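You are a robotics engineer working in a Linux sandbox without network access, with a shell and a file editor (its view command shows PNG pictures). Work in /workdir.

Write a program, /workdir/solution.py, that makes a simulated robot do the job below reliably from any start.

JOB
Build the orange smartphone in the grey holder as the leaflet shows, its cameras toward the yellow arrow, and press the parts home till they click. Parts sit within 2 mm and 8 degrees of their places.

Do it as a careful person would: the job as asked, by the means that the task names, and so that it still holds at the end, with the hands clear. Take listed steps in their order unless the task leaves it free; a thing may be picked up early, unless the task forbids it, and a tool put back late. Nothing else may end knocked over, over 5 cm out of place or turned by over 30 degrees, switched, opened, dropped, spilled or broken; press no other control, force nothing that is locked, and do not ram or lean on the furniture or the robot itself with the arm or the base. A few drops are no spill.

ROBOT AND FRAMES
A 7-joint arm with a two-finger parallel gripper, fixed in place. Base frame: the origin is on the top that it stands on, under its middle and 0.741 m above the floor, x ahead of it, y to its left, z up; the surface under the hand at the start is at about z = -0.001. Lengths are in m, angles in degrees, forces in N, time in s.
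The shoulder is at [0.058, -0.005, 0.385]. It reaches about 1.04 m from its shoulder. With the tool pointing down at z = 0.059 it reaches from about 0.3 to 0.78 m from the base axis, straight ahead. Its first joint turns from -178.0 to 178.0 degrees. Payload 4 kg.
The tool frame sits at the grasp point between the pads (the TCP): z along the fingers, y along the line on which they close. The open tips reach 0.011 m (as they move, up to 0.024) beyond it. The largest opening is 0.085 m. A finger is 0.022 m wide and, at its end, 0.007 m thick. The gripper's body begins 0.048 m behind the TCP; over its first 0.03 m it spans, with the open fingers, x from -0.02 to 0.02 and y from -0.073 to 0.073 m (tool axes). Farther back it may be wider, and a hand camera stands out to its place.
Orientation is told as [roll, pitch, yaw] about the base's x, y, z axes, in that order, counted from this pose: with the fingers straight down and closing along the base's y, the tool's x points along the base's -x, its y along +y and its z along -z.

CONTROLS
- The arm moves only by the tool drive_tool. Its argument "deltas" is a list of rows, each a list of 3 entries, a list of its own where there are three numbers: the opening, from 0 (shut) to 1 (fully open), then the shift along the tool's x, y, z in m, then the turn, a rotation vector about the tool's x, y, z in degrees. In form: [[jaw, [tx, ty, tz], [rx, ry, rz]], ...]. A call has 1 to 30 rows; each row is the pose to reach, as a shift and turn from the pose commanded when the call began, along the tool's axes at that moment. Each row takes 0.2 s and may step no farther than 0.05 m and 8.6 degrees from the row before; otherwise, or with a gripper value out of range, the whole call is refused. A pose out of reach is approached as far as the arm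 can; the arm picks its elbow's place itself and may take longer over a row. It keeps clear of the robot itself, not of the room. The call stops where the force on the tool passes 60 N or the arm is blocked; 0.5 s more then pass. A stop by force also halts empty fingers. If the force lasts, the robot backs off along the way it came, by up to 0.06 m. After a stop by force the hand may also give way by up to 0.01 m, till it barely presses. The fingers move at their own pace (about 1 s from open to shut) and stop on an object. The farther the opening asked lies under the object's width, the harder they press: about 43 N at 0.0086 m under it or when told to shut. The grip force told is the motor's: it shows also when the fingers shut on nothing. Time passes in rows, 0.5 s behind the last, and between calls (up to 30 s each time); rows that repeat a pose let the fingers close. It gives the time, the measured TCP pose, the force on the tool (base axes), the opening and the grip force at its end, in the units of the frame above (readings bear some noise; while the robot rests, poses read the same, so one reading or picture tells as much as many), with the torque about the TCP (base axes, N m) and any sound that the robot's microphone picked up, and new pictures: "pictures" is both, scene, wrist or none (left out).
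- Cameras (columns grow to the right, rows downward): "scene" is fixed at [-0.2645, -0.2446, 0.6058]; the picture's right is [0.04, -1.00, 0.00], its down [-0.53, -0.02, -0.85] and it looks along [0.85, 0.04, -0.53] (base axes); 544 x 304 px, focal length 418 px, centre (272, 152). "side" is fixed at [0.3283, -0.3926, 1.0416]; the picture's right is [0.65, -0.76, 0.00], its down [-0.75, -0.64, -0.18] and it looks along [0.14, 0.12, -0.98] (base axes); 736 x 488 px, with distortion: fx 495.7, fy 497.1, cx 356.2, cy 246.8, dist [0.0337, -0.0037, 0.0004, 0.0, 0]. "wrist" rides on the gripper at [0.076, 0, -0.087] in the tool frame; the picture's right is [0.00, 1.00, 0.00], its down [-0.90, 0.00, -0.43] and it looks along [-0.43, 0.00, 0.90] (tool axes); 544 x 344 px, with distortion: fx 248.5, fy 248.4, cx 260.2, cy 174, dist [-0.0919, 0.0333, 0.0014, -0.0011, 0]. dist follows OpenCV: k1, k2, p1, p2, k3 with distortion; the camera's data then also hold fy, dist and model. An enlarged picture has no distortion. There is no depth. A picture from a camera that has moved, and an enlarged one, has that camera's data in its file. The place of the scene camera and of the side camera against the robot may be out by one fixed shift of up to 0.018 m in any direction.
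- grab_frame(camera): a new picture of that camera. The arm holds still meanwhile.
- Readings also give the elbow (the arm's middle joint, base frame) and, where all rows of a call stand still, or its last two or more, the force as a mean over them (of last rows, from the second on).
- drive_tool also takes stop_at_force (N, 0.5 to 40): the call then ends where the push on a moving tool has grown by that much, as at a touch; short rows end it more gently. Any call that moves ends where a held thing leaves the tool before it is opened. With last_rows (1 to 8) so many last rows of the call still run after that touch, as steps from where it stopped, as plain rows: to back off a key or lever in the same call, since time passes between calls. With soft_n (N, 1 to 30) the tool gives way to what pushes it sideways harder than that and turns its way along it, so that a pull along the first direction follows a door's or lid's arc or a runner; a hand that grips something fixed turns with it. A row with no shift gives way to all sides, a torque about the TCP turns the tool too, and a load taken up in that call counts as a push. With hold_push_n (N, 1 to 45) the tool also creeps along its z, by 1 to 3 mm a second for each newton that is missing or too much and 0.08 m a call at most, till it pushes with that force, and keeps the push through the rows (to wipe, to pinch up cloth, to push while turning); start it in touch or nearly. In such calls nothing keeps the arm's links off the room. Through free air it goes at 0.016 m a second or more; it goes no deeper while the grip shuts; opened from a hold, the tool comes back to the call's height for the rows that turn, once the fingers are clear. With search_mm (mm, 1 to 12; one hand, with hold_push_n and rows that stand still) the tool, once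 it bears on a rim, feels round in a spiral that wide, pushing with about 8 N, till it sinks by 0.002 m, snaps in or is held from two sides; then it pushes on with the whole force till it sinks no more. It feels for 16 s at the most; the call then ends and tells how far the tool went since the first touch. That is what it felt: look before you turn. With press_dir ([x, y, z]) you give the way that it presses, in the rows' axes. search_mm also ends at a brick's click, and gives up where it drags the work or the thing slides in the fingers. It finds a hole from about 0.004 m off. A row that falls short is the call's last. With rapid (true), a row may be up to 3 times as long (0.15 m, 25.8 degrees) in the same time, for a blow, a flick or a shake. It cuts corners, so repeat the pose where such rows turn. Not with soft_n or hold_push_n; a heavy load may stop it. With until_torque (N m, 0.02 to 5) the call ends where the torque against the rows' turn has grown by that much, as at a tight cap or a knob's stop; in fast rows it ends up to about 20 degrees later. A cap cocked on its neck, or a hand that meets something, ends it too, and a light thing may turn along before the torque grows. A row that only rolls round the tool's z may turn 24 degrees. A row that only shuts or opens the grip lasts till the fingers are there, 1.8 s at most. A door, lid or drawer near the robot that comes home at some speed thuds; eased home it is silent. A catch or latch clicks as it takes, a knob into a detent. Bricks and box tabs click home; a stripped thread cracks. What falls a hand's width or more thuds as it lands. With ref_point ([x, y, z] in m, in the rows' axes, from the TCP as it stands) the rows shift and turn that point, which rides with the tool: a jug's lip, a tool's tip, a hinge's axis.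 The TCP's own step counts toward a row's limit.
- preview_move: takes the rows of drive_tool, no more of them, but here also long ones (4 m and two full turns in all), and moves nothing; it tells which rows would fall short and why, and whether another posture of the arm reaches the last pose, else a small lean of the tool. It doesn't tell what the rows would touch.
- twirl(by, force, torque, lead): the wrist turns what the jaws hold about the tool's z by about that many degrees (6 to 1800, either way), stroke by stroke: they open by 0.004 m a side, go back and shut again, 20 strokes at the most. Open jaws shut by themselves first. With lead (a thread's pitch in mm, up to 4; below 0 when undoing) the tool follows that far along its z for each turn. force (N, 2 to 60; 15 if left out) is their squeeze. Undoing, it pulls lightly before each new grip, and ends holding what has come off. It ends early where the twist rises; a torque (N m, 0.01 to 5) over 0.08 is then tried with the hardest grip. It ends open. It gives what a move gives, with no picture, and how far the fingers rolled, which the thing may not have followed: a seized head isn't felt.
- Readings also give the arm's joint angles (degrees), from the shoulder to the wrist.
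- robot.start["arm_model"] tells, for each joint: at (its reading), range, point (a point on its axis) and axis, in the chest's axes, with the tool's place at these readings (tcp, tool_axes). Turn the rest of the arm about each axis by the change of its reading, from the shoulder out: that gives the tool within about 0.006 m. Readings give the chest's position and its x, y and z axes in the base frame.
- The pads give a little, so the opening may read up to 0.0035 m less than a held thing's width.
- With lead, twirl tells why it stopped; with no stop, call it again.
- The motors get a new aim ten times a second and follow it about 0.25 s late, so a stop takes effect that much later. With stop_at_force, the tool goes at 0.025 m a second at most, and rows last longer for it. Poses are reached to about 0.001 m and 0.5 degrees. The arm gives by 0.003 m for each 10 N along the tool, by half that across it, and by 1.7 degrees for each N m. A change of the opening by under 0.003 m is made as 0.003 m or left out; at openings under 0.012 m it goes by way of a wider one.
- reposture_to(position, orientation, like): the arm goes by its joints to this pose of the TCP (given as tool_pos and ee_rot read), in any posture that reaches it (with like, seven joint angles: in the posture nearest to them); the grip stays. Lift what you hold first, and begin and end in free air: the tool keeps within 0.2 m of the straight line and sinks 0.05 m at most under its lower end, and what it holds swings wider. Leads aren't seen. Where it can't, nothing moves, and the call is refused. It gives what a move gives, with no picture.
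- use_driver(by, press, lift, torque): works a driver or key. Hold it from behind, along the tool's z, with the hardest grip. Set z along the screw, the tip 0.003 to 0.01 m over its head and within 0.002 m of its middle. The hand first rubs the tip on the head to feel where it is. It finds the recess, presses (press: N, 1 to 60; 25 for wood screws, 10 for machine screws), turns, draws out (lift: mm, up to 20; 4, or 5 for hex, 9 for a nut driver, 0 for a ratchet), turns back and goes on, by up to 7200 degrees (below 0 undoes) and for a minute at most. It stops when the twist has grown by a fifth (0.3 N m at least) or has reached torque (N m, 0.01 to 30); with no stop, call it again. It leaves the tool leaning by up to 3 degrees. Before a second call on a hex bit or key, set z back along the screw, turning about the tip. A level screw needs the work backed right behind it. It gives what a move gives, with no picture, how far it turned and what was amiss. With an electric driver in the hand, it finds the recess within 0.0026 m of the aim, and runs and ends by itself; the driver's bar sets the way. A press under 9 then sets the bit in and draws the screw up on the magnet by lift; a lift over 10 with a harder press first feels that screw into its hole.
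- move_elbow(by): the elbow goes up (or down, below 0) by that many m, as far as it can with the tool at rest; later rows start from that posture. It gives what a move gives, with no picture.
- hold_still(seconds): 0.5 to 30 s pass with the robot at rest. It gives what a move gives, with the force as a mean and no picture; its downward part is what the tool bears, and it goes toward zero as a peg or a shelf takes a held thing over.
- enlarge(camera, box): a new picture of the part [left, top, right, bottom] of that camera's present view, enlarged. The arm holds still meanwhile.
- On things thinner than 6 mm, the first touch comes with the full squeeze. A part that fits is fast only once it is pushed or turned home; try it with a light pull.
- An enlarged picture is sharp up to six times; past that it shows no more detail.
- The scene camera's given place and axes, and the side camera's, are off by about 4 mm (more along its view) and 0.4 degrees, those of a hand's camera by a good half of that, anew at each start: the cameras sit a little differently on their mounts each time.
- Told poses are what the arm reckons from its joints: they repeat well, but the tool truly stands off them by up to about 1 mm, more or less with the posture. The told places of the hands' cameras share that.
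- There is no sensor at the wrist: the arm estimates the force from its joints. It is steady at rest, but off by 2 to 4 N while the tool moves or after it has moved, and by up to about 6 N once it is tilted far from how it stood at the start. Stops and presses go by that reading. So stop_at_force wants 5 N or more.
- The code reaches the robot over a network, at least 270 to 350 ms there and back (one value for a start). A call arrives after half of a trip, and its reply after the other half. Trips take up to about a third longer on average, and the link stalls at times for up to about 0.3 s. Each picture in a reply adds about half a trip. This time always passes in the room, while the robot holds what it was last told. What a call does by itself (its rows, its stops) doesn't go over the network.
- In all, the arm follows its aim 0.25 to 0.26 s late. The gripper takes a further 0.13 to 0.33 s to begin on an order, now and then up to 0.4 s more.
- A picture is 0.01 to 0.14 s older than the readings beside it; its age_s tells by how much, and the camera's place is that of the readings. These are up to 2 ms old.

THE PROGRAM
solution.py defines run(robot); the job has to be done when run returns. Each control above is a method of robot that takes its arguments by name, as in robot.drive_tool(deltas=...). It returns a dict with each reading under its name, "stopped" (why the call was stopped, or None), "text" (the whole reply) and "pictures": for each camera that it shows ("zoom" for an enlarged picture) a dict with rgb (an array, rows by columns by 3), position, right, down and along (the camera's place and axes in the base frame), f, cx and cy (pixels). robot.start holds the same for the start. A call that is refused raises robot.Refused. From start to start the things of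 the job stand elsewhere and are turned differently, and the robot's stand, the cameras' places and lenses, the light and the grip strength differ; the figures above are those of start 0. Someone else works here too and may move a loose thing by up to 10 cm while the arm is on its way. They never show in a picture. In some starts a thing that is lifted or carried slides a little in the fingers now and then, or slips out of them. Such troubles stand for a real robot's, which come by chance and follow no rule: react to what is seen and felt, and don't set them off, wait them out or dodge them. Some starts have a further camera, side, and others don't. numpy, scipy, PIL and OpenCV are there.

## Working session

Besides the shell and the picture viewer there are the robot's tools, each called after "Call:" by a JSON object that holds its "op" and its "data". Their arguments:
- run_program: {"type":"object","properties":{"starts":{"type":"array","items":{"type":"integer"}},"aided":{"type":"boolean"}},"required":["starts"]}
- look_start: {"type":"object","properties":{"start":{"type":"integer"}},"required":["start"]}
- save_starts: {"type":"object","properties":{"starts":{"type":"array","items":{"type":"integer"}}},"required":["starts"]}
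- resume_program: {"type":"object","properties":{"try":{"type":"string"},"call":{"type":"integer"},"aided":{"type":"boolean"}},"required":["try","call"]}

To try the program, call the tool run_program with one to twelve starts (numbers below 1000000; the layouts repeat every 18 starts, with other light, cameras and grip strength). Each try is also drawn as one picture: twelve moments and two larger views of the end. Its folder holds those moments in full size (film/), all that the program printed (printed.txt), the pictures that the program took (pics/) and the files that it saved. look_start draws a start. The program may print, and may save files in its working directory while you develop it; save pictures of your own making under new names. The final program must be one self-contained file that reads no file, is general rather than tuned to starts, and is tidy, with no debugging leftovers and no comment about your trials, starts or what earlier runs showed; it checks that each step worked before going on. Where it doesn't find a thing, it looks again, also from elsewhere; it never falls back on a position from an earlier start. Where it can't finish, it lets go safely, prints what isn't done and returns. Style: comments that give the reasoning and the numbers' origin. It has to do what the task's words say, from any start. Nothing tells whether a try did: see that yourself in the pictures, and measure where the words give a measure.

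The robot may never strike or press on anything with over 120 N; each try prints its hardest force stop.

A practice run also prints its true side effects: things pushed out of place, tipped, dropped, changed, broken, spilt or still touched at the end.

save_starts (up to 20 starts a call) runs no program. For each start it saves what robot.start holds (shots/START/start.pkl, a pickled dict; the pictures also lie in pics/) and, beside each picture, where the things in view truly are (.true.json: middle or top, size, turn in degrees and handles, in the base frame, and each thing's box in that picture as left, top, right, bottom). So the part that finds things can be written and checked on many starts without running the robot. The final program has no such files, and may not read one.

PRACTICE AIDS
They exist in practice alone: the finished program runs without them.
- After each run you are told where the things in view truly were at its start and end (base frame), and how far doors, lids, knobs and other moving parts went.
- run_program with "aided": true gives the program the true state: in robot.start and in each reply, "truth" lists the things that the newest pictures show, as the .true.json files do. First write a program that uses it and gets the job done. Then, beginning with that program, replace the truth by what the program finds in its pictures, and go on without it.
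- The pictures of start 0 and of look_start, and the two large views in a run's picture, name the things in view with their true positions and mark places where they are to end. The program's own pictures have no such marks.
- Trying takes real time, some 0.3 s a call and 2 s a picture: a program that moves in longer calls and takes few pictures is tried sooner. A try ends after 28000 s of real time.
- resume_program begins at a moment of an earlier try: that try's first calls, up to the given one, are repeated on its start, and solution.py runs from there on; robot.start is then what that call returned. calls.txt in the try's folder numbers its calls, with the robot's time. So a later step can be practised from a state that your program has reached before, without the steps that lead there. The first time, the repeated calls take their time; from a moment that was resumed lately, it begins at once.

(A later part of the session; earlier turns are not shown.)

```bash
cd /workdir && cat src/4_arm.py
```

```text
# ------------------------------------------------------------------- the arm

OPEN, PAD = 85.0, 11.0  # the widest opening, and half a finger's width
GIVE = 2.3  # N for each mm that the hand is sent on past a touch


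def fingertip(opening):
    """How far the tips reach beyond the TCP; they swing on links 57.5 mm long, and give when pressed together."""
    return np.sqrt(57.5 ** 2 - (opening / 2 - 5.5) ** 2) - 33.4 - 0.3 * (opening < 1)


def line(A, B, step=40.0, turn=8.0):
    """Poses from A (left out) to B, one for each row."""
    shift, turning = B[:3, 3] - A[:3, 3], turn_of(inv(A) @ B)
    n = int(max(norm(shift) / step, norm(turning) / turn)) + 1
    return [pose(shift * k / n) @ A @ pose(turn=turning * k / n) for k in range(1, n + 1)]


def raised(T, by):
    return level(z=by) @ T


class Arm:
    """Moves the tool and takes pictures with the wrist camera."""

    def __init__(self, robot):
        self.robot, self.jaw, self.clicks = robot, OPEN, 0
        start = robot.start
        self.read(start)
        self.lens = start["pictures"]["wrist"]
        self.mount = inv(self.T) @ told_pose(self.lens)
        joints = (np.array(start["arm_model"]["point"]) @ start["chest axes"] + start["chest position"]) * 1000
        self.shoulder = np.append(joints[0, :2], joints[1, 2])
        self.links = norm(np.diff([joints[1], joints[3], joints[5], self.T[:3, 3]], axis=0), axis=1)
        upper, fore, _ = self.links
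        # The wrist's distance from the shoulder with the elbow almost folded, and almost straight.
        bends = np.radians([start["arm_model"]["range"][3][1] - 1, 16])
        self.spans = np.sqrt(upper ** 2 + fore ** 2 + 2 * upper * fore * np.cos(bends))

    def read(self, reply):
        self.T = pose(np.array(reply["tool_pos"]) * 1000)
        self.T[:3, :3] = Rotation.from_euler("xyz", reply["ee_rot"], degrees=True).as_matrix() @ DOWN[:3, :3]
        self.opening, self.stopped = reply["opening"] * 1000, reply["stopped"]
        self.joints, self.force = np.array(reply["joint angles"]), np.array(reply["contact_force"])
        heard = str(reply.get("heard"))
        self.clicks += heard.count("snap") + heard.count("click") - heard.count("pop")  # a catch pops as it lets go

    def command(self, control, may_stop=False, **arguments):
        try:
            self.read(getattr(self.robot, control)(**arguments))
        except self.robot.Refused as refusal:
            raise Trouble(f"the robot refused: {refusal}") from refusal
        if self.stopped and not may_stop:
            raise Trouble(f"the arm {self.stopped}")

    def holds(self):
        return self.opening > self.jaw + 1.2

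    def wrist(self, T):
        return carry(T, (0, 0, -self.links[2])) - self.shoulder

    def heading(self, T):
        """The yaw at which the last joint is in the middle of its range (the camera faces outward)."""
        x, y, _ = self.wrist(T)
        return np.degrees(np.arctan2(y, x)) + 180

    def twist(self, T):
        return wrap(yaw_of(T) - self.heading(T))

    def leeway(self, T):
        """How far a pose is within reach."""
        span = norm(self.wrist(T))
        return min(span - self.spans[0], self.spans[1] - span)

    def bend(self, T):
        """How far the wrist is bent in a pose, with the elbow up."""
        (upper, fore, _), wrist = self.links, self.wrist(T)
        span = norm(wrist)
        slope = np.arcsin(wrist[2] / span) - np.arccos(min((span ** 2 + fore ** 2 - upper ** 2) / (2 * span * fore), 1))
        return np.degrees(np.arccos(np.append(wrist[:2] / norm(wrist[:2]) * np.cos(slope), np.sin(slope)) @ T[:3, 2]))

    def within_reach(self, T):
        wrist = self.wrist(T)
        radius = np.clip(norm(wrist[:2]), *np.sqrt(np.maximum(self.spans ** 2 - wrist[2] ** 2, 0)))
        return level(*wrist[:2] * (radius / norm(wrist[:2]) - 1)) @ T

    def upright(self, x, y, z, twist=0.0):
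        return level(x, y, z, self.heading(level(x, y) @ DOWN) + twist) @ DOWN

    def drive(self, poses, rest=3, **options):
        """Rows count from the measured pose, so that a call that fell short does not mislead the next.

        The arm lags behind its aim, so the last pose is held for `rest` more rows before it is read.
        """
        steps = [inv(self.T) @ T for T in poses + poses[-1:] * rest]
        rows = [[self.jaw / OPEN, (S[:3, 3] / 1000).tolist(), turn_of(S).tolist()] for S in steps]
        self.command("drive_tool", bool(options), deltas=rows, **options)

    def is_at(self, T, slack):
        miss = inv(self.T) @ T
        return norm(miss[:3, 3]) < slack and norm(turn_of(miss)) < slack / 2

    def follow(self, poses):
        """Drives along a path through free air; returns whether the arm kept to it."""
        for k in range(0, len(poses), 25):
            path = [self.T] + line(self.T, poses[k], 48, 8.5) + poses[k + 1:k + 25]
            self.drive(path[1:])
            if norm(self.force) > 13:  # twice what the estimate may be off by
                back = path[np.argmin([norm((T - self.T)[:3, 3]) for T in path[1:]])::-1][:4]
                self.drive(line(self.T, back[0]) + back[1:])
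                raise Trouble("the hand met something")
            if not self.is_at(path[-1], 12):
                return False
        return True

    def move(self, T, step=40.0):
        for _ in range(3):
            self.follow(line(self.T, T, step))
            if self.is_at(T, 2.5):
                return
        raise Trouble("the arm does not get to its aim")

    def rise(self, by):
        self.drive(line(self.T, raised(self.T, by), 10))

    def grip(self, opening):
        self.jaw = float(np.clip(opening, 0, OPEN))
        self.drive([self.T], rest=0)

    def travel(self, goal, height):
        """Goes up, across at `height` and down to the goal, turning the way that the last joint allows."""
        A, B = (self.within_reach(raised(T, max(height - T[2, 3], 0))) for T in (self.T, goal))
        wound = self.joints[4] + self.joints[6]
        twist = wound + wrap(self.twist(A) - wound)
        turning = self.heading(B) - self.heading(A) + self.twist(B) - twist
        leans = [turn_of(level(yaw=-yaw_of(T)) @ T @ DOWN) for T in (A, B)]
        change = leans[1] - leans[0]
        way = np.linspace(0, 1, int(max(apart(A, B) / 30, (abs(turning) + min(norm(change), 15)) / 8)) + 2)
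        shares = [(t, t) for t in way]
        if norm(change) > 15:  # a leaning hand sweeps wide, so the way is made at the least lean
            least = np.clip(-leans[0] @ change / (change @ change), 0, 1)
            lean = np.linspace(0, 1, int(norm(change) / 6) + 2)
            shares = [(0, s) for s in lean[lean < least]] + [(t, least) for t in way] + [(1, s) for s in lean[lean > least]]
        across = [self.within_reach(level(*A[:3, 3] * (1 - t) + B[:3, 3] * t, yaw_of(A) + turning * t)
                                    @ pose(turn=leans[0] * (1 - s) + leans[1] * s) @ DOWN) for t, s in shares]
        path = [T for ends in zip([self.T, A] + across, [A] + across) for T in line(*ends, turn=8.4)]
        # The elbow and the wrist drift round over many moves; they are put back while the hand is empty.
        if not self.follow(path) or not self.holds() and (abs(self.joints[2]) > 40 or abs(self.joints[4]) > 100):
            self.reposture(self.within_reach(raised(B, 50)))
        if not self.is_at(goal, 2.5):
            self.move(goal)

    def reposture(self, T):
        if self.T[2, 3] < T[2, 3] - 5:
            self.follow(line(self.T, self.within_reach(raised(self.T, T[2, 3] - self.T[2, 3]))))
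        angles = Rotation.from_matrix((T @ DOWN)[:3, :3]).as_euler("xyz", degrees=True)
        with contextlib.suppress(self.robot.Refused):  # the posture that the arm has may still do
            self.read(self.robot.reposture_to(position=(T[:3, 3] / 1000).tolist(), orientation=angles.tolist(),
                                              like=[self.heading(T) - 180, 45, 0, 95, 0, 40, self.twist(T)]))

    def jog(self, goal, points, slack, lift=0.0):
        """One try at bringing points that ride with the tool within `slack` (x, y, z) of their goal.

        The arm ignores steps under a millimetre, and after a larger one it lands some 0.25 mm long
        or short. So it rises by `lift`, steps to and fro along each axis that is still off,
        and comes back. Returns whether it had to.
        """
        here = carry(self.T, points)
        misses = carry(goal, points) - here
        move, middle = misses.mean(0), here.mean(0)
        off = abs(move) > slack
        askew = (abs(misses - move) > np.maximum(slack, 0.2)).any()
        if not (askew or off.any()):
            return False
        move *= off * np.where(abs(move) > 0.9, 1, 0.7)  # small misses are partly chance
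        there = pose(middle + move, askew * 0.8 * turn_of(goal @ inv(self.T))) @ pose(-middle) @ self.T
        if askew or off[:2].any():
            over = raised(there, lift)
            aside = pose(1.6 * off) @ over @ level(yaw=1.2 * askew)
            path = [over] * bool(lift) + line(raised(self.T, lift), aside) + [aside, over, over]
        else:
            path = [raised(there, 1.6)] * 2
        self.drive(path + [there])
        return True

    def settle(self, goal, points, slack, lift=0.0):
        for k in range(12):
            if not self.jog(goal, points, np.multiply(slack, 1 + k / 10), lift):
                return

    def touch(self, depth, force=6.0):
        """Sinks slowly until something bears; returns whether it did."""
        self.drive(line(self.T, raised(self.T, -depth), max(1.0, depth / 29)), rest=0, stop_at_force=force)
        return bool(self.stopped)

    def fingers(self):
        """Boxes round the pads, their backs and their links."""
        half, tip, boxes = self.opening / 2, fingertip(self.opening), []
        for T in (self.T, self.T @ level(yaw=180)):
            boxes += [(T, np.array([-12, half - 0.2, tip - 40]), np.array([12, half + 8, tip + 0.5])),
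                      (T, np.array([-9, half + 6, tip - 40]), np.array([9, half + 17, tip - 4])),
                      (T, np.array([-20, max(half - 6, min(half, 9)), -80]), np.array([20, half + 50, tip - 38]))]
        return boxes

    def look(self, points=None):
        """A picture of the given points, as large as it gets, or of the whole view."""
        camera, size = self.T @ self.mount, np.array(self.lens["rgb"].shape[1::-1])
        low, high = np.zeros(2), size
        if points is not None:
            q = carry(inv(camera), points)
            pixels = (self.lens["cx"], self.lens["cy"]) + self.lens["f"] * q[:, :2] / np.maximum(q[:, 2:], 1)
            low, high = np.clip([pixels.min(0), pixels.max(0)], 0, size)
        extent = size * max(((high - low) / size).max(), 1 / 6)
        corner = np.clip((low + high - extent) / 2, 0, size - extent)
        reply = self.robot.enlarge(camera="wrist", box=[int(v) for v in (*corner, *(corner + extent))])
        return View(reply["pictures"]["zoom"], camera, self.fingers())
```

```bash
cd /workdir && cat dev/s.py dev/l.sh dev/w.sh dev/build.sh; ls runs | tail -14; dev/l.sh 061_start48 300 420 | cut -c1-220 | head -120
```

```text
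#!/usr/bin/env python3
# summary of runs: s.py 022 [-q]
import sys,glob,re
for r in sorted(glob.glob(f'/workdir/runs/{sys.argv[1]}'+('' if 'start' in sys.argv[1] else '*'))):
    out=[r.split('/')[-1]]; lastF=0
    for l in open(r+'/log.txt'):
        l=re.sub(r'np.float64\(([^)]*)\)',r'\1',l.strip())
        if m:=re.match(r'# RES ====== (.*) call (\d+)',l): out.append(f'{m[2]} {m[1][:9]}:')
        elif m:=re.match(r"# RES plan .*'yaw', (\S+), 'shift', (\S+), 'lean', (\S+), 'foot (\S+)', 'turn', (\S+), 'doubts', (\d+)",l):
            out[-1]=re.sub(r' \(y[^)]*\)$','',out[-1])+f' (y{m[1]}'+(f' s{float(m[2]):.0f}' if float(m[2]) else '')+(f' L{m[3]}' if m[3]!='0' else '')+(' aside' if m[5]=='None' else ' aside'+m[5] if 'tip' in m[5] else '')+(f' d{m[6]}' if m[6]!='0' else '')+')'
        elif m:=re.match(r'# RES inspect .*\[(.*)\]',l): v=eval(m[1]); out[-1]+=f' [{v[0]:.1f} {v[1]:.1f} {v[3]:.0f}]'.replace('0.','.')
        elif m:=re.match(r'# RES feel .* off (\S+)',l): out[-1]+=f' z{float(m[1]):.1f}'
        elif m:=re.match(r'# RES survey (\d+) missing (.*) cpu',l): out[-1]+=f' SURVEY@{m[1]}{m[2]}'
        elif m:=re.match(r'# RES shift (\S+)',l): out[-1]+=f' ~{m[1]}'
        elif m:=re.match(r'# RES slide (\d+) \[(.*)\]',l): v=float(m[2].split()[2]); out[-1]+=f' slide{v}'*(v>.5 and 'slide' not in out[-1])
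        elif l.startswith('# RES nudge'): out[-1]+=' NUDGE'
        elif l.startswith('# RES drag'): out[-1]+=' DRAG'
        elif l.startswith('# RES swing'): out[-1]+=' SWING'
        elif l.startswith('# RES drop'): out[-1]+=' DROP'
        elif m:=re.match(r'# RES search (\d+)',l): out[-1]+=f' S@{m[1]}'
        elif m:=re.match(r'# RES examine (\d+) (\d) \[(.*)\]',l): v=eval(m[3]); out[-1]+=(f' {("back","side","side")[int(m[2])-1]}@{m[1]}' if m[2]!='0' else f' tilt{v[4]:.0f}@{m[1]}' if v[4]>.5 else '')
        elif l.startswith('>>>'): out[-1]+=' !'+l[4:70].replace('; trying again','').replace('the ','')
        elif m:=re.search(r"^\d+ drive<(\w+).*F \[\S+ \S+ (\S+)\].*'heard': '([^']*)'",l): out[-1]+=f' {m[3]}@{float(m[2]):.0f}'+('' if m[1]=='press' else '/'+m[1])
    if '-q' in sys.argv: out=[o for k,o in enumerate(out) if k==0 or '!' in o or 'NUDGE' in o or 'pop' in o or 'aside' in o or (k+1<len(out) and out[k+1].split(':')[0].split(' ',1)[1]==o.split(':')[0].split(' ',1)[1])]
    print('\n'.join(out))
#!/bin/bash
# l.sh [run] [from to] : log of the run, compact
r=$(ls -d /workdir/runs/${1}* | head -1); sed -e 's/<run//g' -e 's/<<module>//' -e 's/, / /g' -e 's/  */ /g' -e 's/^\([0-9]*\) drive</\1 /' -e 's/np.float64(\([^)]*\))/\1/g' -e 's/<fit_part//; s/<_fp2//; s/<build//; s/<_look2//; s/<g / /; s/: the force on the tool changed b//' -e "s/'//g" $r/log.txt | awk -v a=${2:-0} -v b=${3:-99999} '/^[0-9]+ /{n=$1} n+0>=a && n+0<=b' | cut -c1-190
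#!/bin/bash
# w.sh run cols scale start:n ...   (n = call; the last picture at or before it; suffix r = raw)
rm -f /tmp/m.png
python3 - "$@" <<'P'
import sys,os,pickle,cv2,numpy as np
sys.path.insert(0,'/workdir/dev'); from mont import mont
ims=[]
for a in sys.argv[4:]:
    *R,s,n=a.split(":"); r=f"/workdir/runs/{(R or sys.argv[1:])[0]}_start{s}"; k=int(n.strip('r'))
    while not os.path.exists(f'{r}/v/{k}.pkl'): k-=1
    f=f'{r}/v/{k}.jpg'
    im=cv2.imread(f) if os.path.exists(f) and 'r' not in n else np.ascontiguousarray(pickle.load(open(f'{r}/v/{k}.pkl','rb'))['rgb'][...,::-1])
    im[:24,:130]=0; cv2.putText(im,f'{s}:{k}',(4,20),0,.8,(255,255,255),2); ims.append(im)
mont(ims,int(sys.argv[2]),'/tmp/m.png',float(sys.argv[3]))
P
#!/bin/bash
# build.sh final | dev [extra.py]
cd /workdir
if [ "$1" = final ]; then cat src/*.py > solution.py; else cat src/*.py $2 dev/wrap.py > solution.py; fi
python3 -m py_compile solution.py && wc -l solution.py
060_start44
060_start8
061_start34
061_start38
061_start45
061_start47
061_start48
061_start49
061_start50
061_start51
061_start52
061_start53
061_start54
061_start55
300 look<look_down_on<audit {box: [110 0 406 187]}
 # fit locate frame [300] [330.29 -123.14 18.06 -137.31 0.0] d [-0.18 -0.49 0.0 -0.07 0.0]
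301 look<audit<attempt {box: [168 16 281 87]}
 # RES ====== memory card reader call 301 real 643
 # RES plan memory card reader 0 [417.25 146.55 1.09 -134.55 0.0] (w 11 yaw 90 shift 0.0 lean 0 foot 0 turn 0 doubts 0)
302 follow<travel<travel<approach 16 t 584.5 [416.9 146.5 66.1] [-0.2 0.0 -44.7] F [0.4 -1.8 0.7] o 41.2 0.1 [7 49 -22 118 47 22 69] 
303 look<examine<g<approach<pick {box: [210 149 310 213]}
 # readings 303 [(1.0 0 [416.75 144.12 4.05 -135.78 1.18]) (1.0 0 [416.83 144.03 3.84 -135.82 1.36])]
 # fit examine memory card reader [303] [416.12 144.81 5.63 -135.52 0.01] d [-0.03 -0.93 1.58] [-0. 0.01 0.25] share 1.00
 # RES examine 303 0 [416.12 144.81 5.63 -135.52 0.0]
 # RES plan memory card reader 0 [416.12 144.81 5.63 -135.52 0.0] (w 11 yaw 90 shift 0.0 lean 0 foot 0 turn 0 doubts 0)
304 follow<pick 7 t 588.2 [415.7 145.3 32.4] [-0.1 0.0 -45.0] F [1.6 -1.0 1.4] o 16.0 0.0 
305 touch<pick 22 {stop_at_force: 6.0} t 592.0 [415.8 144.7 21.7] [-0.1 0.0 -45.0] F [1.2 0.9 2.0] o 16.0 0.0 row 14 
 # fit pick memory card reader [303] [416.48 144.41 4.65 -135.5 0.08] d [0.01 0.02 0. ] [0.08 0.01 0.02] share 1.00
306 jog<settle<pick 8 t 594.5 [416.2 145.5 27.6] [-0.1 0.0 -45.0] F [0.5 0.0 1.5] o 16.0 0.0 
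307 jog<settle<pick 8 t 597.1 [416.4 144.3 27.7] [-0.1 0.0 -45.0] F [1.0 0.6 2.0] o 16.0 0.0 
308 grip<pick 1 t 598.6 [416.4 144.3 27.7] [-0.1 0.0 -45.0] F [1.1 0.5 2.0] o 12.1 0.0 
309 grip<pick 1 t 600.3 [416.4 144.3 27.7] [-0.1 0.0 -45.0] F [1.1 0.5 1.9] o 10.8 35.1 
310 look<pick<attempt {box: [177 163 343 268]}
 # spot memory card reader 310 [(0.83 [416.51 144.32 4.66 -135.01 1.53]) (0.7 [417.5 145.32 4.65 -135.0 1.42])] 0.0s
 # RES hold 310 [-0.13 0.06 0.06] [ 1.52 0.01 -0.01] o 10.8
311 pick<attempt 9 t 603.6 [416.0 143.7 66.4] [-0.1 0.0 -45.0] F [1.0 -1.0 -0.4] o 10.8 35.4 
312 follow<travel<travel<place 15 t 607.5 [303.3 -125.4 65.1] [0.1 1.3 -47.7] F [0.7 1.6 1.6] o 10.8 35.6 [-26 44 3 138 76 -3 85] 
313 follow<move<travel<travel 4 t 609.2 [304.1 -126.4 53.4] [0.4 1.7 -47.2] F [1.9 -1.7 -0.6] o 10.8 35.4 [-22 46 9 138 74 -8 88] 
314 look<place<attempt {box: [179 158 341 260]}
 # spot memory card reader 314 [(0.77 [303.88 -125.73 30.37 -137.23 0.45]) (0.63 [304.89 -124.74 30.38 -137.24 0.66])] 0.0s
 # RES hold 314 [-0.14 0.04 0.06] [ 1.57 0.03 -0.02] o 10.8
 # fit locate frame [314] [330.32 -123.7 18.06 -137.26 0.0] d [0.36 0.43 0.0 0.05 0.0]
315 jog<place 9 t 612.8 [304.8 -127.0 47.0] [0.4 1.7 -47.2] F [1.5 0.1 2.2] o 10.8 35.2 
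316 jog<settle<place 9 t 615.5 [304.1 -126.8 46.1] [0.4 1.7 -47.2] F [0.7 -0.8 0.6] o 10.8 34.9 
317 jog<settle<place 6 t 617.6 [303.9 -127.1 46.8] [0.4 1.7 -47.2] F [0.1 -0.6 2.3] o 10.8 35.0 
318 look<place<attempt {box: [177 163 344 269]}
 # spot memory card reader 318 [(0.86 [303.68 -126.44 23.77 -137.29 0.54]) (0.69 [304.7 -125.46 23.78 -137.28 0.68])] 0.0s
 # RES hold 318 [-0.13 0.05 0.06] [ 1.55 0.12 -0.08] o 10.8
 # fit locate frame [318] [330.13 -123.95 18.06 -137.32 0.0] d [0.3 0.05 0.0 -0.06 0.0]
319 grip<let_go<place 1 t 620.3 [304.0 -127.0 46.7] [0.0 2.0 -47.2] F [1.6 1.6 0.9] o 14.8 0.0 
320 let_go<place 5 t 622.3 [304.5 -126.8 59.0] [0.1 2.0 -47.2] F [0.6 0.1 0.8] o 14.8 0.0 
321 follow<travel<travel<look_down_on 7 t 624.6 [333.9 -159.3 66.0] [0.1 -0.3 -47.1] F [-0.3 -1.3 0.8] o 0.0 36.9 [-43 46 -18 131 72 13 92] 
322 look<look_down_on<inspect<g<seat_part {box: [181 70 339 169]}
 # spot memory card reader 322 [(0.85 [303.88 -125.99 20.96 -137.99 0.02]) (0.59 [302.93 -126.83 20.96 -138.65 0.02])] 0.1s
 # fit locate frame [322] [330.44 -123.39 18.06 -137.27 0.0] d [-0.61 -0.2 0.0 0.05 0.0]
 # RES inspect 322 memory card reader [0.28 -0.11 0.5 -0.72 0.0]
323 follow<travel<travel<feel 7 t 628.0 [306.9 -128.6 66.0] [-0.1 0.1 -47.2] F [3.1 0.4 1.3] o 0.0 37.0 [-19 44 12 139 78 -8 83] 
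324 follow<move<travel<travel 4 t 629.8 [306.5 -128.4 54.1] [-0.1 0.1 -47.2] F [0.6 -1.1 3.3] o 0.0 36.8 [-15 47 17 139 72 -13 89] 
325 touch<feel<g<put_finger_on 15 {stop_at_force: 6.0} t 633.1 [306.4 -128.7 46.9] [-0.1 0.1 -47.2] F [1.7 -0.8 2.5] o 0.0 36.5 row 11 
 # RES feel 325 z 23.36 off -1.70
326 press<seat_part 2 t 634.4 [306.5 -128.8 46.8] [0.0 0.1 -47.2] F [1.4 -0.3 10.3] o 0.0 35.8 
327 press<seat_part 2 t 635.8 [306.4 -128.8 46.6] [0.0 0.0 -47.3] F [0.8 -0.1 19.4] o 0.0 35.8 
328 press<seat_part 5 t 637.7 [306.6 -128.1 54.4] [-0.1 0.1 -47.2] F [0.6 0.9 -0.2] o 0.0 36.6 
329 follow<travel<travel<look_down_on 8 t 640.8 [360.3 -156.9 122.9] [-0.2 -0.1 -47.2] F [1.1 0.4 0.2] o 0.0 36.9 [-54 41 -36 126 53 30 108] 
330 look<look_down_on<audit {box: [114 0 409 186]}
 # fit locate frame [330] [330.21 -123.34 18.06 -137.29 0.0] d [0.14 -0.19 0.0 -0.02 0.0]
331 look<audit<attempt {box: [171 16 284 87]}
 # RES ====== sim reader call 331 real 699
 # RES plan sim reader 0 [383.79 113.97 2.15 -135.89 0.0] (w 11 yaw 90 shift 0.0 lean 0 foot 0 turn 0 doubts 0)
332 follow<travel<travel<approach 15 t 647.3 [385.3 114.5 66.2] [0.2 -0.1 -45.9] F [1.0 -1.1 -0.2] o 41.6 0.2 [4 47 -21 126 60 17 57] 
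333 look<examine<g<approach<pick {box: [195 141 318 218]}
 # readings 333 [(1.0 0 [383.32 112.41 4.99 -135.77 0.39]) (1.0 0 [383.3 112.44 5.04 -135.78 0.36])]
 # fit examine sim reader [333] [383.24 112.53 5.23 -135.77 0.02] d [-0.02 -0.14 0.24] [ 0.02 -0.01 0. ] share 1.00
 # RES examine 333 0 [383.24 112.53 5.23 -135.77 0.0]
 # RES plan sim reader 0 [383.24 112.53 5.23 -135.77 0.0] (w 11 yaw 90 shift 0.0 lean 0 foot 0 turn 0 doubts 0)
334 follow<pick 7 t 651.0 [382.9 111.9 32.6] [0.2 -0.1 -46.0] F [1.0 0.4 1.5] o 15.7 0.1 
335 touch<pick 22 {stop_at_force: 6.0} t 654.9 [383.0 112.3 22.0] [0.2 -0.1 -46.0] F [-0.9 0.4 3.2] o 15.7 0.2 row 15 
 # fit pick sim reader [333] [383.34 112.42 4.95 -135.77 0.05] d [-0. 0. 0.] [ 0.05 -0.01 0. ] share 1.00
336 jog<settle<pick 6 t 657.0 [382.9 112.6 27.4] [0.2 -0.1 -46.0] F [-0.1 0.6 1.8] o 15.7 0.0 
337 jog<settle<pick 6 t 659.0 [383.2 113.0 28.6] [0.2 -0.1 -45.9] F [-0.2 -0.4 1.6] o 15.7 0.0 
338 jog<settle<pick 8 t 661.5 [383.0 111.9 27.8] [0.2 -0.1 -46.0] F [0.9 0.1 1.0] o 15.7 0.1 
339 grip<pick 1 t 663.1 [383.0 111.9 27.8] [0.2 -0.1 -46.0] F [0.9 0.0 1.0] o 12.4 0.1 
340 grip<pick 1 t 664.9 [383.0 111.9 27.8] [0.2 -0.1 -45.9] F [0.8 -0.1 1.0] o 10.8 39.1 
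341 look<pick<attempt {box: [164 153 356 274]}
 # spot sim reader 341 [(0.97 [383.02 112.19 4.95 -135.91 0.18])] 0.0s
 # RES hold 341 [-0.14 -0.24 0.25] [ 0.07 -0.23 -0.01] o 10.8
 # RES slide 341 [ 0.1 -0.4 0. ]
342 pick<attempt 9 t 668.2 [382.6 111.2 66.3] [0.2 -0.1 -45.9] F [2.0 -1.7 0.5] o 10.8 39.4 
343 follow<travel<travel<place 14 t 671.1 [326.0 -113.3 66.2] [0.3 0.5 -46.9] F [2.4 -0.9 0.7] o 1.3 0.1 [-16 44 11 136 95 -8 61] row 11: the held thing left the tool; t 
>>> the arm stopped in row 11: the held thing left the tool; the commanded pose is now the measured one
344 follow<move<recover<attempt 4 t 672.8 [326.4 -113.1 78.2] [0.1 0.4 -46.9] F [2.3 -0.7 1.7] o 1.3 0.1 
 # RES ====== sim reader call 344 real 721
345 follow<travel<oversee<tiles 19 t 677.7 [335.3 -118.0 310.2] [0.0 0.1 -113.1] F [2.5 -0.5 0.9] o 0.0 36.7 [45 18 86 121 159 -59 -62] 
346 follow<reposture<travel<oversee 5 t 679.6 [335.1 -118.3 359.9] [0.0 0.1 -113.1] F [1.0 -0.2 -0.1] o 0.0 37.2 [56 18 100 115 161 -69 -62] 
347 reposture_to reposture<travel<oversee<tiles<search REFUSED it found no way there; nothing moved
348 follow<move<travel<oversee 5 t 682.0 [336.1 -116.9 309.8] [0.0 0.1 -113.1] F [0.2 0.3 1.7] o 0.0 36.3 [46 21 89 121 156 -61 -57] 
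349 look<oversee<tiles<search {box: [0 0 544 344]}
350 look<tiles<search {box: [154 42 349 165]}
351 look<search {box: [206 87 297 144]}
 # readings 351 []
352 look<search {box: [204 57 295 114]}
 # readings 352 [(0.97 0 [336.67 -79.25 1.03 -147.89 4.76])]
 # RES search 352 [336.94 -78.96 4.56 -147.89 0.0] cpu 85
 # RES plan sim reader 0 [336.94 -78.96 4.56 -147.89 0.0] (w 24 yaw 180 shift 11.2 lean 0 foot 0 turn 0 doubts 0)
353 follow<travel<travel<approach 28 t 701.2 [343.8 -82.7 117.5] [-0.2 0.0 77.9] F [0.5 -0.9 0.5] o 54.0 0.1 [29 102 117 137 101 -117 -175] {out of reach approached as far as the arm can: ro
354 reposture<travel<travel<approach<pick 0 t 708.8 [346.1 -72.6 116.0] [0.0 -0.2 32.3] F [2.4 -0.4 0.7] o 54.0 0.0 [-10 34 6 135 -18 11 -115] 
355 follow<move<travel<travel 5 t 710.6 [346.4 -73.4 65.7] [0.2 0.2 31.9] F [1.1 -1.2 0.2] o 54.0 0.0 [-14 44 1 135 -20 2 -113] 
356 look<examine<g<approach<pick {box: [208 136 310 201]}
 # readings 356 []
>>> the sim reader is not where it was
357 follow<move<recover<attempt 4 t 718.7 [346.4 -72.9 78.3] [0.2 0.2 31.8] F [0.6 -0.6 -1.1] o 54.0 0.1 
 # RES ====== sim reader call 357 real 767
358 follow<travel<oversee<tiles 16 t 722.9 [347.8 -82.4 309.6] [-0.1 0.2 74.1] F [0.5 1.3 1.1] o 0.0 28.3 [-1 6 16 120 -2 54 -88] 
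359 look<oversee<tiles<search {box: [0 0 544 344]}
360 look<tiles<search {box: [170 42 365 165]}
361 look<search {box: [222 81 312 139]}
 # readings 361 [(0.78 0 [336.35 -78.76 -0.26 -147.64 4.73])]
 # RES search 361 [336.23 -79.7 4.56 -147.64 0.0] cpu 95
 # RES plan sim reader 0 [336.23 -79.7 4.56 -147.64 0.0] None
362 follow<travel<travel<approach 17 t 735.1 [336.5 -78.9 65.9] [-0.2 0.1 163.8] F [-0.1 -0.6 0.1] o 85.1 0.0 [-16 44 0 137 12 -1 -11] 
363 look<examine<g<approach<pick {box: [184 132 340 230]}
 # readings 363 [(0.96 0 [335.54 -79.42 2.54 -148.22 1.1])]
 # fit examine sim reader [363] [335.76 -79.53 2.98 -147.93 0.05] d [-0.13 0.21 0.44] [-0.04 0.03 0.29] share 1.00
 # RES examine 363 0 [335.76 -79.53 2.98 -147.93 0.0]
 # RES plan sim reader 0 [335.76 -79.53 2.98 -147.93 0.0] None
364 follow<travel<travel<feel 9 t 741.4 [341.2 -84.3 66.6] [0.2 -0.3 135.3] F [1.1 -0.2 0.9] o 0.0 32.3 [-17 43 0 136 -3 1 -25] 
365 follow<move<travel<travel 4 t 743.1 [342.8 -84.7 39.2] [-0.3 0.3 134.9] F [1.9 1.5 14.2] o 0.0 31.9 [-17 49 0 135 -3 -5 -25] 
366 follow<move<travel<travel 4 t 744.8 [339.1 -84.7 61.8] [0.5 -0.4 135.4] F [1.6 -0.5 -0.7] o 0.0 32.7 [-17 44 0 136 -3 1 -25] 
>>> the hand met something
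367 follow<move<recover<attempt 4 t 746.4 [339.1 -84.6 74.2] [0.5 -0.4 135.4] F [0.2 -0.2 -1.4] o 0.0 32.5 
 # RES ====== sim reader call 367 real 792
 # RES plan sim reader 0 [335.76 -79.53 2.98 -147.93 0.0] None
368 follow<travel<travel<approach 9 t 751.9 [335.6 -79.4 65.7] [0.0 0.1 163.9] F [-0.1 -0.7 1.7] o 85.1 0.0 [-16 44 0 137 11 -1 -10] 
369 look<examine<g<approach<pick {box: [183 131 338 229]}
```

```bash
cd /workdir && dev/l.sh 061_start48 369 440 | cut -c1-200 | head -130; dev/w.sh 061 3 1 48:349 48:352 48:356 48:363 48:369 48:390
```

```text
369 look<examine<g<approach<pick {box: [183 131 338 229]}
 # readings 369 [(0.97 0 [335.27 -79.42 2.08 -148.4 1.56]) (0.97 0 [335.29 -79.43 2.12 -148.39 1.55])]
 # fit examine sim reader [369] [335.65 -79.6 2.82 -147.96 0.06] d [-0.23 0.35 0.75] [-0.05 0.04 0.44] share 1.00
 # RES examine 369 0 [335.65 -79.6 2.82 -147.96 0.0]
 # RES plan sim reader 0 [335.65 -79.6 2.82 -147.96 0.0] None
370 follow<travel<travel<feel 6 t 758.0 [335.6 -79.3 65.5] [0.0 0.1 164.9] F [0.9 -0.2 0.2] o 0.0 34.6 [-16 44 0 137 11 -1 -10] 
371 follow<move<travel<travel 4 t 759.7 [335.6 -80.1 43.5] [0.2 -0.1 164.9] F [0.3 -0.2 25.2] o 0.0 34.6 [-15 48 1 137 11 -4 -10] 
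372 follow<move<travel<travel 4 t 761.4 [335.8 -79.4 57.2] [0.0 0.1 164.9] F [0.1 0.5 0.3] o 0.0 33.9 [-16 45 1 137 11 -2 -10] 
>>> the hand met something
373 follow<move<recover<attempt 4 t 763.1 [335.8 -79.4 69.6] [0.0 0.1 164.9] F [0.1 -2.5 -1.6] o 0.0 34.7 
 # RES ====== sim reader call 373 real 808
 # RES plan sim reader 0 [335.65 -79.6 2.82 -147.96 0.0] None
374 follow<travel<travel<approach 6 t 768.2 [335.6 -79.5 66.0] [0.0 0.1 163.9] F [0.3 0.7 2.0] o 85.1 0.1 [-16 44 0 137 10 -1 -10] 
375 look<examine<g<approach<pick {box: [183 131 337 228]}
 # readings 375 [(0.97 0 [335.14 -79.52 2.09 -148.32 1.5]) (0.97 0 [335.1 -79.51 2.03 -148.33 1.52])]
 # fit examine sim reader [375] [335.55 -79.7 2.89 -147.92 0.06] d [-0.26 0.37 0.8 ] [-0.05 0.03 0.4 ] share 1.00
 # RES examine 375 0 [335.55 -79.7 2.89 -147.92 0.0]
 # RES plan sim reader 0 [335.55 -79.7 2.89 -147.92 0.0] None
376 follow<travel<travel<feel 6 t 774.3 [335.7 -79.6 65.9] [-0.5 0.0 164.9] F [1.3 1.0 2.5] o 0.0 37.2 [-17 44 0 137 11 0 -10] 
377 follow<move<travel<travel 4 t 776.0 [335.5 -78.7 42.8] [0.3 -0.5 165.2] F [0.6 0.8 25.4] o 0.0 37.2 [-15 48 1 136 11 -4 -10] 
378 follow<move<travel<travel 4 t 777.7 [335.0 -81.3 57.4] [-0.5 0.3 164.7] F [1.3 -0.7 -0.7] o 0.0 36.7 [-17 45 0 137 11 -3 -9] 
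>>> the hand met something
379 follow<move<recover<attempt 4 t 779.4 [334.8 -80.6 69.6] [-0.5 0.3 164.7] F [0.5 0.4 0.7] o 0.0 36.5 
 # RES ====== sim reader call 379 real 821
 # RES plan sim reader 0 [335.55 -79.7 2.89 -147.92 0.0] None
380 follow<travel<travel<approach 6 t 784.5 [336.1 -79.8 66.1] [0.0 0.1 164.0] F [1.3 0.5 2.0] o 85.1 0.1 [-16 44 0 137 10 -1 -10] 
381 look<examine<g<approach<pick {box: [183 132 337 229]}
 # readings 381 [(0.98 0 [335.51 -79.46 2.51 -148.26 1.36]) (0.98 0 [335.48 -79.45 2.47 -148.28 1.37])]
 # fit examine sim reader [381] [335.86 -79.62 3.19 -147.88 0.05] d [-0.21 0.32 0.68] [-0.05 0.03 0.38] share 1.00
 # RES examine 381 0 [335.86 -79.62 3.19 -147.88 0.0]
 # RES plan sim reader 0 [335.86 -79.62 3.19 -147.88 0.0] None
382 follow<travel<travel<feel 9 t 791.1 [340.8 -84.6 66.5] [0.0 0.0 135.0] F [0.0 1.9 1.3] o 0.0 34.6 [-17 43 0 136 -4 1 -24] 
383 follow<move<travel<travel 4 t 792.4 [341.4 -84.5 39.7] [0.1 -0.1 135.1] F [3.6 1.7 4.5] o 8.8 0.0 [-17 49 0 135 -4 -4 -24] row 3: the force on the tool passed its {stops so far: 1 the ha
>>> the arm stopped in row 3: the force on the tool passed its limit at 68 N (the readings are from after the stop); the commanded pose is now the measured one
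384 follow<move<recover<attempt 4 t 794.1 [341.1 -84.4 65.4] [0.1 -0.1 135.1] F [-0.5 -1.5 0.2] o 0.0 0.1 {stops so far: 1 the hardest at 68 N}
 # RES ====== sim reader call 384 real 835
 # RES plan sim reader 0 [335.86 -79.62 3.19 -147.88 0.0] None
385 follow<travel<travel<approach 9 t 799.7 [335.8 -80.2 65.8] [0.0 0.2 164.0] F [2.9 -0.9 2.0] o 85.1 0.0 [-16 44 0 137 10 -1 -9] {stops so far: 1 the hardest at 68 N}
386 look<examine<g<approach<pick {box: [182 132 337 229]}
 # readings 386 [(0.98 0 [335.5 -79.37 2.09 -148.25 1.44]) (0.98 0 [335.46 -79.35 2.02 -148.27 1.47])]
 # fit examine sim reader [386] [335.82 -79.52 2.72 -147.88 0.06] d [-0.19 0.3 0.63] [-0.05 0.04 0.38] share 1.00
 # RES examine 386 0 [335.82 -79.52 2.72 -147.88 0.0]
 # RES plan sim reader 0 [335.82 -79.52 2.72 -147.88 0.0] None
387 follow<travel<travel<feel 9 t 806.4 [340.3 -84.2 65.7] [0.2 -0.1 135.1] F [-1.7 -0.1 0.6] o 0.0 37.3 [-17 44 0 136 -5 1 -23] {stops so far: 1 the hardest at 68 N}
388 follow<move<travel<travel 4 t 808.2 [341.7 -84.7 37.4] [0.0 0.2 134.6] F [-0.7 -1.7 7.9] o 0.0 37.0 [-17 49 0 135 -5 -5 -24] {stops so far: 1 the hardest at 68 N}
389 follow<move<travel<travel 4 t 809.9 [340.4 -84.4 32.0] [-0.3 -0.2 135.0] F [-0.1 -0.7 2.5] o 0.0 36.5 [-18 50 -1 135 -4 -5 -23] {stops so far: 1 the hardest at 68 N}
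390 touch<feel<g<put_finger_on 15 {stop_at_force: 6.0} t 811.6 [340.9 -84.2 31.0] [-0.3 -0.2 135.0] F [1.2 -0.5 1.7] o 0.0 37.3 row 4y {stops so far: 1 the hardest at 68 N}
 # RES feel 390 z 7.46 off 1.55
391 drag_out<g<approach<pick 6 {stop_at_force: 12} t 813.7 [346.6 -77.2 30.6] [-0.2 -0.3 134.9] F [-0.2 -2.2 6.7] o 0.0 35.5 {stops so far: 1 the hardest at 68 N}
392 rise<drag_out<g<approach 5 t 815.6 [347.0 -77.0 49.5] [-0.3 -0.2 135.0] F [-0.6 -0.9 -0.6] o 0.0 37.2 {stops so far: 1 the hardest at 68 N}
 # RES drag
393 follow<travel<oversee<tiles 19 t 820.3 [351.2 -74.3 309.8] [0.4 0.1 75.9] F [1.5 0.4 2.0] o 0.0 36.5 [-5 6 10 120 -1 55 -88] {stops so far: 1 the hardest at 68 N}
394 look<oversee<tiles<search {box: [0 0 544 344]}
395 look<tiles<search<g<approach {box: [166 41 361 165]}
396 look<search<g<approach<pick {box: [218 80 309 138]}
 # readings 396 [(1.0 0 [341.59 -71.5 -1.01 -148.01 3.57]) (1.0 0 [341.57 -71.56 -0.76 -148.04 3.67])]
 # RES search 396 [341.47 -72.58 4.56 -148.01 0.0] cpu 117
 # RES plan sim reader 0 [341.47 -72.58 4.56 -148.01 0.0] (w 24 yaw 180 shift 5.5 lean 0 foot 0 turn 0 doubts 0)
397 follow<travel<travel<approach 17 t 832.3 [347.3 -69.9 65.5] [-0.2 -0.1 31.7] F [2.0 -1.6 1.4] o 54.4 0.0 [-14 44 0 136 -27 1 -107] {stops so far: 1 the hardest at 68 N}
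398 look<examine<g<approach<pick {box: [211 143 310 206]}
 # readings 398 [(1.0 0 [341.52 -72.76 3.74 -148.2 0.54])]
 # fit examine sim reader [398] [341.44 -72.8 3.87 -148.21 0.05] d [0.09 0. 0.13] [-0. 0.05 -0.02] share 1.00
 # RES examine 398 0 [341.44 -72.8 3.87 -148.21 0.0]
399 follow<pick 7 t 835.5 [346.2 -70.0 33.6] [-0.2 -0.1 31.7] F [2.7 -0.4 1.6] o 29.2 0.0 {stops so far: 1 the hardest at 68 N}
400 touch<pick 22 {stop_at_force: 6.0} t 838.4 [346.4 -70.4 27.6] [-0.2 -0.1 31.7] F [-0.2 -1.4 1.3] o 29.2 0.0 row 10 {stops so far: 1 the hardest at 68 N}
 # fit pick sim reader [398] [341.29 -72.9 4.22 -148.22 0.02] d [ 0.01 -0. -0. ] [-0. 0.02 -0. ] share 1.00
401 jog<settle<pick 8 t 841.0 [345.7 -70.4 27.5] [-0.2 -0.1 31.7] F [1.5 -1.2 1.4] o 29.2 0.1 {stops so far: 1 the hardest at 68 N}
402 jog<settle<pick 6 t 843.1 [345.6 -70.1 28.3] [-0.2 -0.1 31.7] F [1.1 -0.7 1.3] o 29.2 0.1 {stops so far: 1 the hardest at 68 N}
403 grip<pick 1 t 844.7 [345.6 -70.1 28.3] [-0.2 -0.1 32.2] F [0.5 -1.5 2.6] o 25.2 0.0 {stops so far: 1 the hardest at 68 N}
404 grip<pick 1 t 846.2 [345.6 -70.1 28.4] [-0.2 -0.1 32.2] F [0.5 -1.4 3.3] o 23.9 33.1 {stops so far: 1 the hardest at 68 N}
405 look<pick<attempt {box: [178 154 341 257]}
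 # spot sim reader 405 [(0.98 [340.96 -73.06 4.32 -148.06 0.11])] 0.0s
 # RES hold 405 [ 0.04 -0.06 -1.34] [-0.31 -0.1 -0.26] o 23.9
 # RES slide 405 [0.4 0.1 0. ]
406 pick<attempt 9 t 849.6 [346.1 -69.8 65.7] [-0.2 -0.1 32.2] F [0.8 0.6 -0.8] o 23.9 34.1 {stops so far: 1 the hardest at 68 N}
407 follow<travel<travel<place 8 t 852.1 [321.9 -138.0 66.1] [-0.1 -0.2 42.8] F [0.7 -0.7 0.5] o 23.9 34.0 [-28 44 0 136 -16 1 -92] {stops so far: 1 the hardest at 68 N}
408 follow<move<travel<travel 4 t 853.8 [323.1 -138.0 55.0] [-0.1 -0.2 42.8] F [0.4 -1.3 0.7] o 23.9 34.0 [-29 46 -1 135 -17 -1 -92] {stops so far: 1 the hardest at 68 N}
409 look<place<attempt {box: [181 148 337 247]}
 # spot sim reader 409 [(0.91 [319.07 -141.7 30.91 -137.46 0.24])] 0.0s
 # RES hold 409 [ 0.06 -0.07 -1.34] [-0.3 -0.08 -0.26] o 23.9
 # fit locate frame [409] [331.81 -123.4 18.06 -136.42 0.0] d [-1.14 1.13 0.0 0.87 0.0]
 # RES shift 1.6
410 jog<place 9 t 857.3 [324.9 -138.6 49.0] [-0.4 0.1 43.8] F [0.7 -0.1 6.0] o 23.9 33.6 {stops so far: 1 the hardest at 68 N}
411 jog<settle<place 9 t 860.3 [324.5 -137.4 51.4] [-0.6 0.2 43.8] F [0.0 -0.9 1.4] o 15.1 0.0 row 9: the held thing left the tool; th {stops so far: 1 the hardest at 68 N}
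>>> the arm stopped in row 9: the held thing left the tool; the commanded pose is now the measured one
412 follow<move<recover<attempt 4 t 862.0 [324.1 -137.3 65.4] [-0.5 0.1 43.8] F [1.2 0.7 0.1] o 15.1 0.0 {stops so far: 1 the hardest at 68 N}
 # RES ====== sim reader call 412 real 898
413 follow<travel<oversee<tiles 14 t 865.7 [323.6 -142.5 310.2] [0.0 0.1 61.3] F [1.2 -1.0 2.2] o 0.0 33.4 [-10 6 20 120 -2 54 -87] {stops so far: 1 the hardest at 68 N}
414 look<oversee<tiles<search {box: [0 0 544 344]}
415 look<tiles<search {box: [164 41 359 164]}
416 look<search {box: [217 84 307 141]}
 # readings 416 [(0.95 0 [323.28 -142.58 23.89 -137.85 6.5]) (0.95 0 [323.35 -142.42 23.17 -137.82 6.18])]
 # RES search 416 [323.7 -141.79 19.56 -137.85 0.0] cpu 123
417 follow<travel<travel<look_down_on 13 t 874.6 [342.3 -102.4 66.0] [0.0 0.2 61.3] F [2.2 -0.8 1.8] o 0.0 33.5 [-19 44 1 135 -20 2 -79] {stops so far: 1 the hardest at 68 N}
418 look<look_down_on<inspect<g<seat_part {box: [168 57 356 176]}
 # spot sim reader 418 [(0.86 [323.08 -142.22 20.96 -138.01 0.01]) (0.53 [318.39 -137.0 20.96 -138.07 0.0])] 0.1s
 # fit locate frame [418] [331.58 -124.8 18.06 -137.2 0.0] d [1.13 0.86 0.0 -0.78 0.0]
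 # RES shift 1.4
 # RES inspect 418 sim reader [-2.93 1.0 0.5 -0.81 0.0]
419 follow<travel<travel<feel 8 t 878.2 [323.4 -142.6 66.1] [0.3 -0.2 42.4] F [3.0 1.6 0.4] o 0.0 33.9 [-28 44 1 135 -25 2 -84] {stops so far: 1 the hardest at 68 N}
420 follow<move<travel<travel 4 t 879.9 [323.2 -141.9 52.4] [-0.1 0.1 41.9] F [0.8 0.0 2.7] o 0.0 33.6 [-29 46 0 135 -26 -1 -84] {stops so far: 1 the hardest at 68 N}
421 touch<feel<g<put_finger_on 15 {stop_at_force: 6.0} t 881.7 [323.0 -142.1 51.5] [-0.1 0.1 41.9] F [1.5 -1.3 1.5] o 0.0 36.6 row 5y {stops so far: 1 the hardest at 68 N}
 # RES feel 421 z 27.96 off 3.80
422 nudge<g<seat_part 9 t 884.4 [321.8 -143.3 51.2] [-0.5 -0.2 42.4] F [3.4 1.5 5.7] o 0.0 35.8 {stops so far: 1 the hardest at 68 N}
423 rise<nudge<g<seat_part 5 t 886.3 [320.2 -143.7 62.1] [-0.3 0.0 42.4] F [0.7 0.6 1.5] o 0.0 33.5 {stops so far: 1 the hardest at 68 N}
 # RES nudge 423
424 follow<travel<travel<look_down_on 7 t 888.6 [353.6 -112.9 65.6] [-0.3 0.0 42.4] F [0.6 -0.7 1.0] o 0.0 33.9 [-19 44 3 132 -30 4 -87] {stops so far: 1 the hardest at 68 N}
425 look<look_down_on<inspect<g<seat_part {box: [189 75 330 164]}
 # spot sim reader 425 [(0.81 [321.74 -143.19 20.97 -137.57 0.04]) (0.54 [316.99 -138.04 20.96 -137.25 0.03])] 0.1s
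>>> the frame is not where it was
426 follow<move<recover<attempt 4 t 891.2 [353.8 -113.1 78.0] [-0.3 0.0 42.4] F [1.7 0.8 0.1] o 0.0 33.8 {stops so far: 1 the hardest at 68 N}
 # RES ====== sim reader call 426 real 928
 # RES plan sim reader 0 [321.74 -143.19 20.97 -137.57 0.0] (w 11 yaw 90 shift 0.0 lean 0 foot 0 turn 0 doubts 0)
427 follow<travel<travel<approach 28 t 900.1 [332.3 -133.2 69.7] [-0.6 0.0 -134.8] F [1.2 0.5 2.6] o 41.2 0.0 [-34 44 -11 133 61 8 11] {stops so far: 1 the hardest at 68 N}
428 follow<travel<travel<approach 14 t 903.8 [321.6 -143.1 66.3] [0.3 -0.2 -47.5] F [0.7 1.1 -0.3] o 41.2 0.0 [-44 46 -21 135 87 15 76] {stops so far: 1 the hardest at 68 N}
429 look<examine<g<approach<pick {box: [192 153 326 237]}
 # readings 429 [(1.0 0 [321.35 -143.66 24.3 -137.64 4.17]) (1.0 0 [321.3 -143.61 24.42 -137.64 4.17])]
 # fit examine sim reader [429] [321.48 -143.47 24.26 -137.52 0.06] d [-0.23 -0.05 -0.04] [ 0.01 -0.06 0.12] share 0.99
 # RES examine 429 0 [321.48 -143.47 24.26 -137.52 0.0]
 # RES plan sim reader 0 [321.48 -143.47 24.26 -137.52 0.0] (w 11 yaw 90 shift 0.0 lean 0 foot 0 turn 0 doubts 0)
430 follow<pick 7 t 907.3 [321.6 -143.7 51.2] [-0.1 0.1 -47.5] F [0.6 -1.0 1.7] o 16.4 0.0 {stops so far: 1 the hardest at 68 N}
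 # fit pick sim reader [429] [322.55 -144.66 21.86 -137.57 0.07] d [0.02 0.11 0. ] [ 0.07 -0.01 -0.04] share 0.94
431 jog<settle<pick 8 t 909.8 [322.3 -143.7 48.5] [-0.2 0.0 -47.4] F [0.7 3.1 9.8] o 16.4 0.1 {stops so far: 1 the hardest at 68 N}
432 jog<settle<pick 8 t 912.3 [321.7 -144.3 47.9] [-0.2 0.0 -47.5] F [-1.0 1.9 13.8] o 16.7 0.7 {stops so far: 1 the hardest at 68 N}
433 jog<settle<pick 8 t 914.9 [322.8 -143.3 47.6] [-0.3 -0.1 -47.5] F [-1.3 2.6 18.1] o 16.7 1.3 {stops so far: 1 the hardest at 68 N}
434 jog<settle<pick 8 t 917.4 [322.1 -144.1 47.7] [-0.3 -0.2 -47.4] F [-2.5 2.7 23.2] o 13.7 2.1 {stops so far: 1 the hardest at 68 N}
435 jog<settle<pick 6 t 919.4 [322.1 -144.1 47.6] [-0.2 -0.3 -47.4] F [-2.2 3.6 28.4] o 13.7 2.1 {stops so far: 1 the hardest at 68 N}
436 jog<settle<pick 6 t 921.5 [322.1 -144.1 47.5] [-0.2 -0.4 -47.4] F [-2.4 3.7 31.3] o 13.7 2.1 {stops so far: 1 the hardest at 68 N}
437 jog<settle<pick 6 t 923.6 [322.1 -144.0 47.5] [-0.2 -0.5 -47.4] F [-2.9 3.6 37.0] o 13.7 2.1 {stops so far: 1 the hardest at 68 N}
438 jog<settle<pick 6 t 925.7 [322.2 -144.0 47.4] [-0.2 -0.5 -47.4] F [-3.2 3.8 39.7] o 13.7 2.5 {stops so far: 1 the hardest at 68 N}
```

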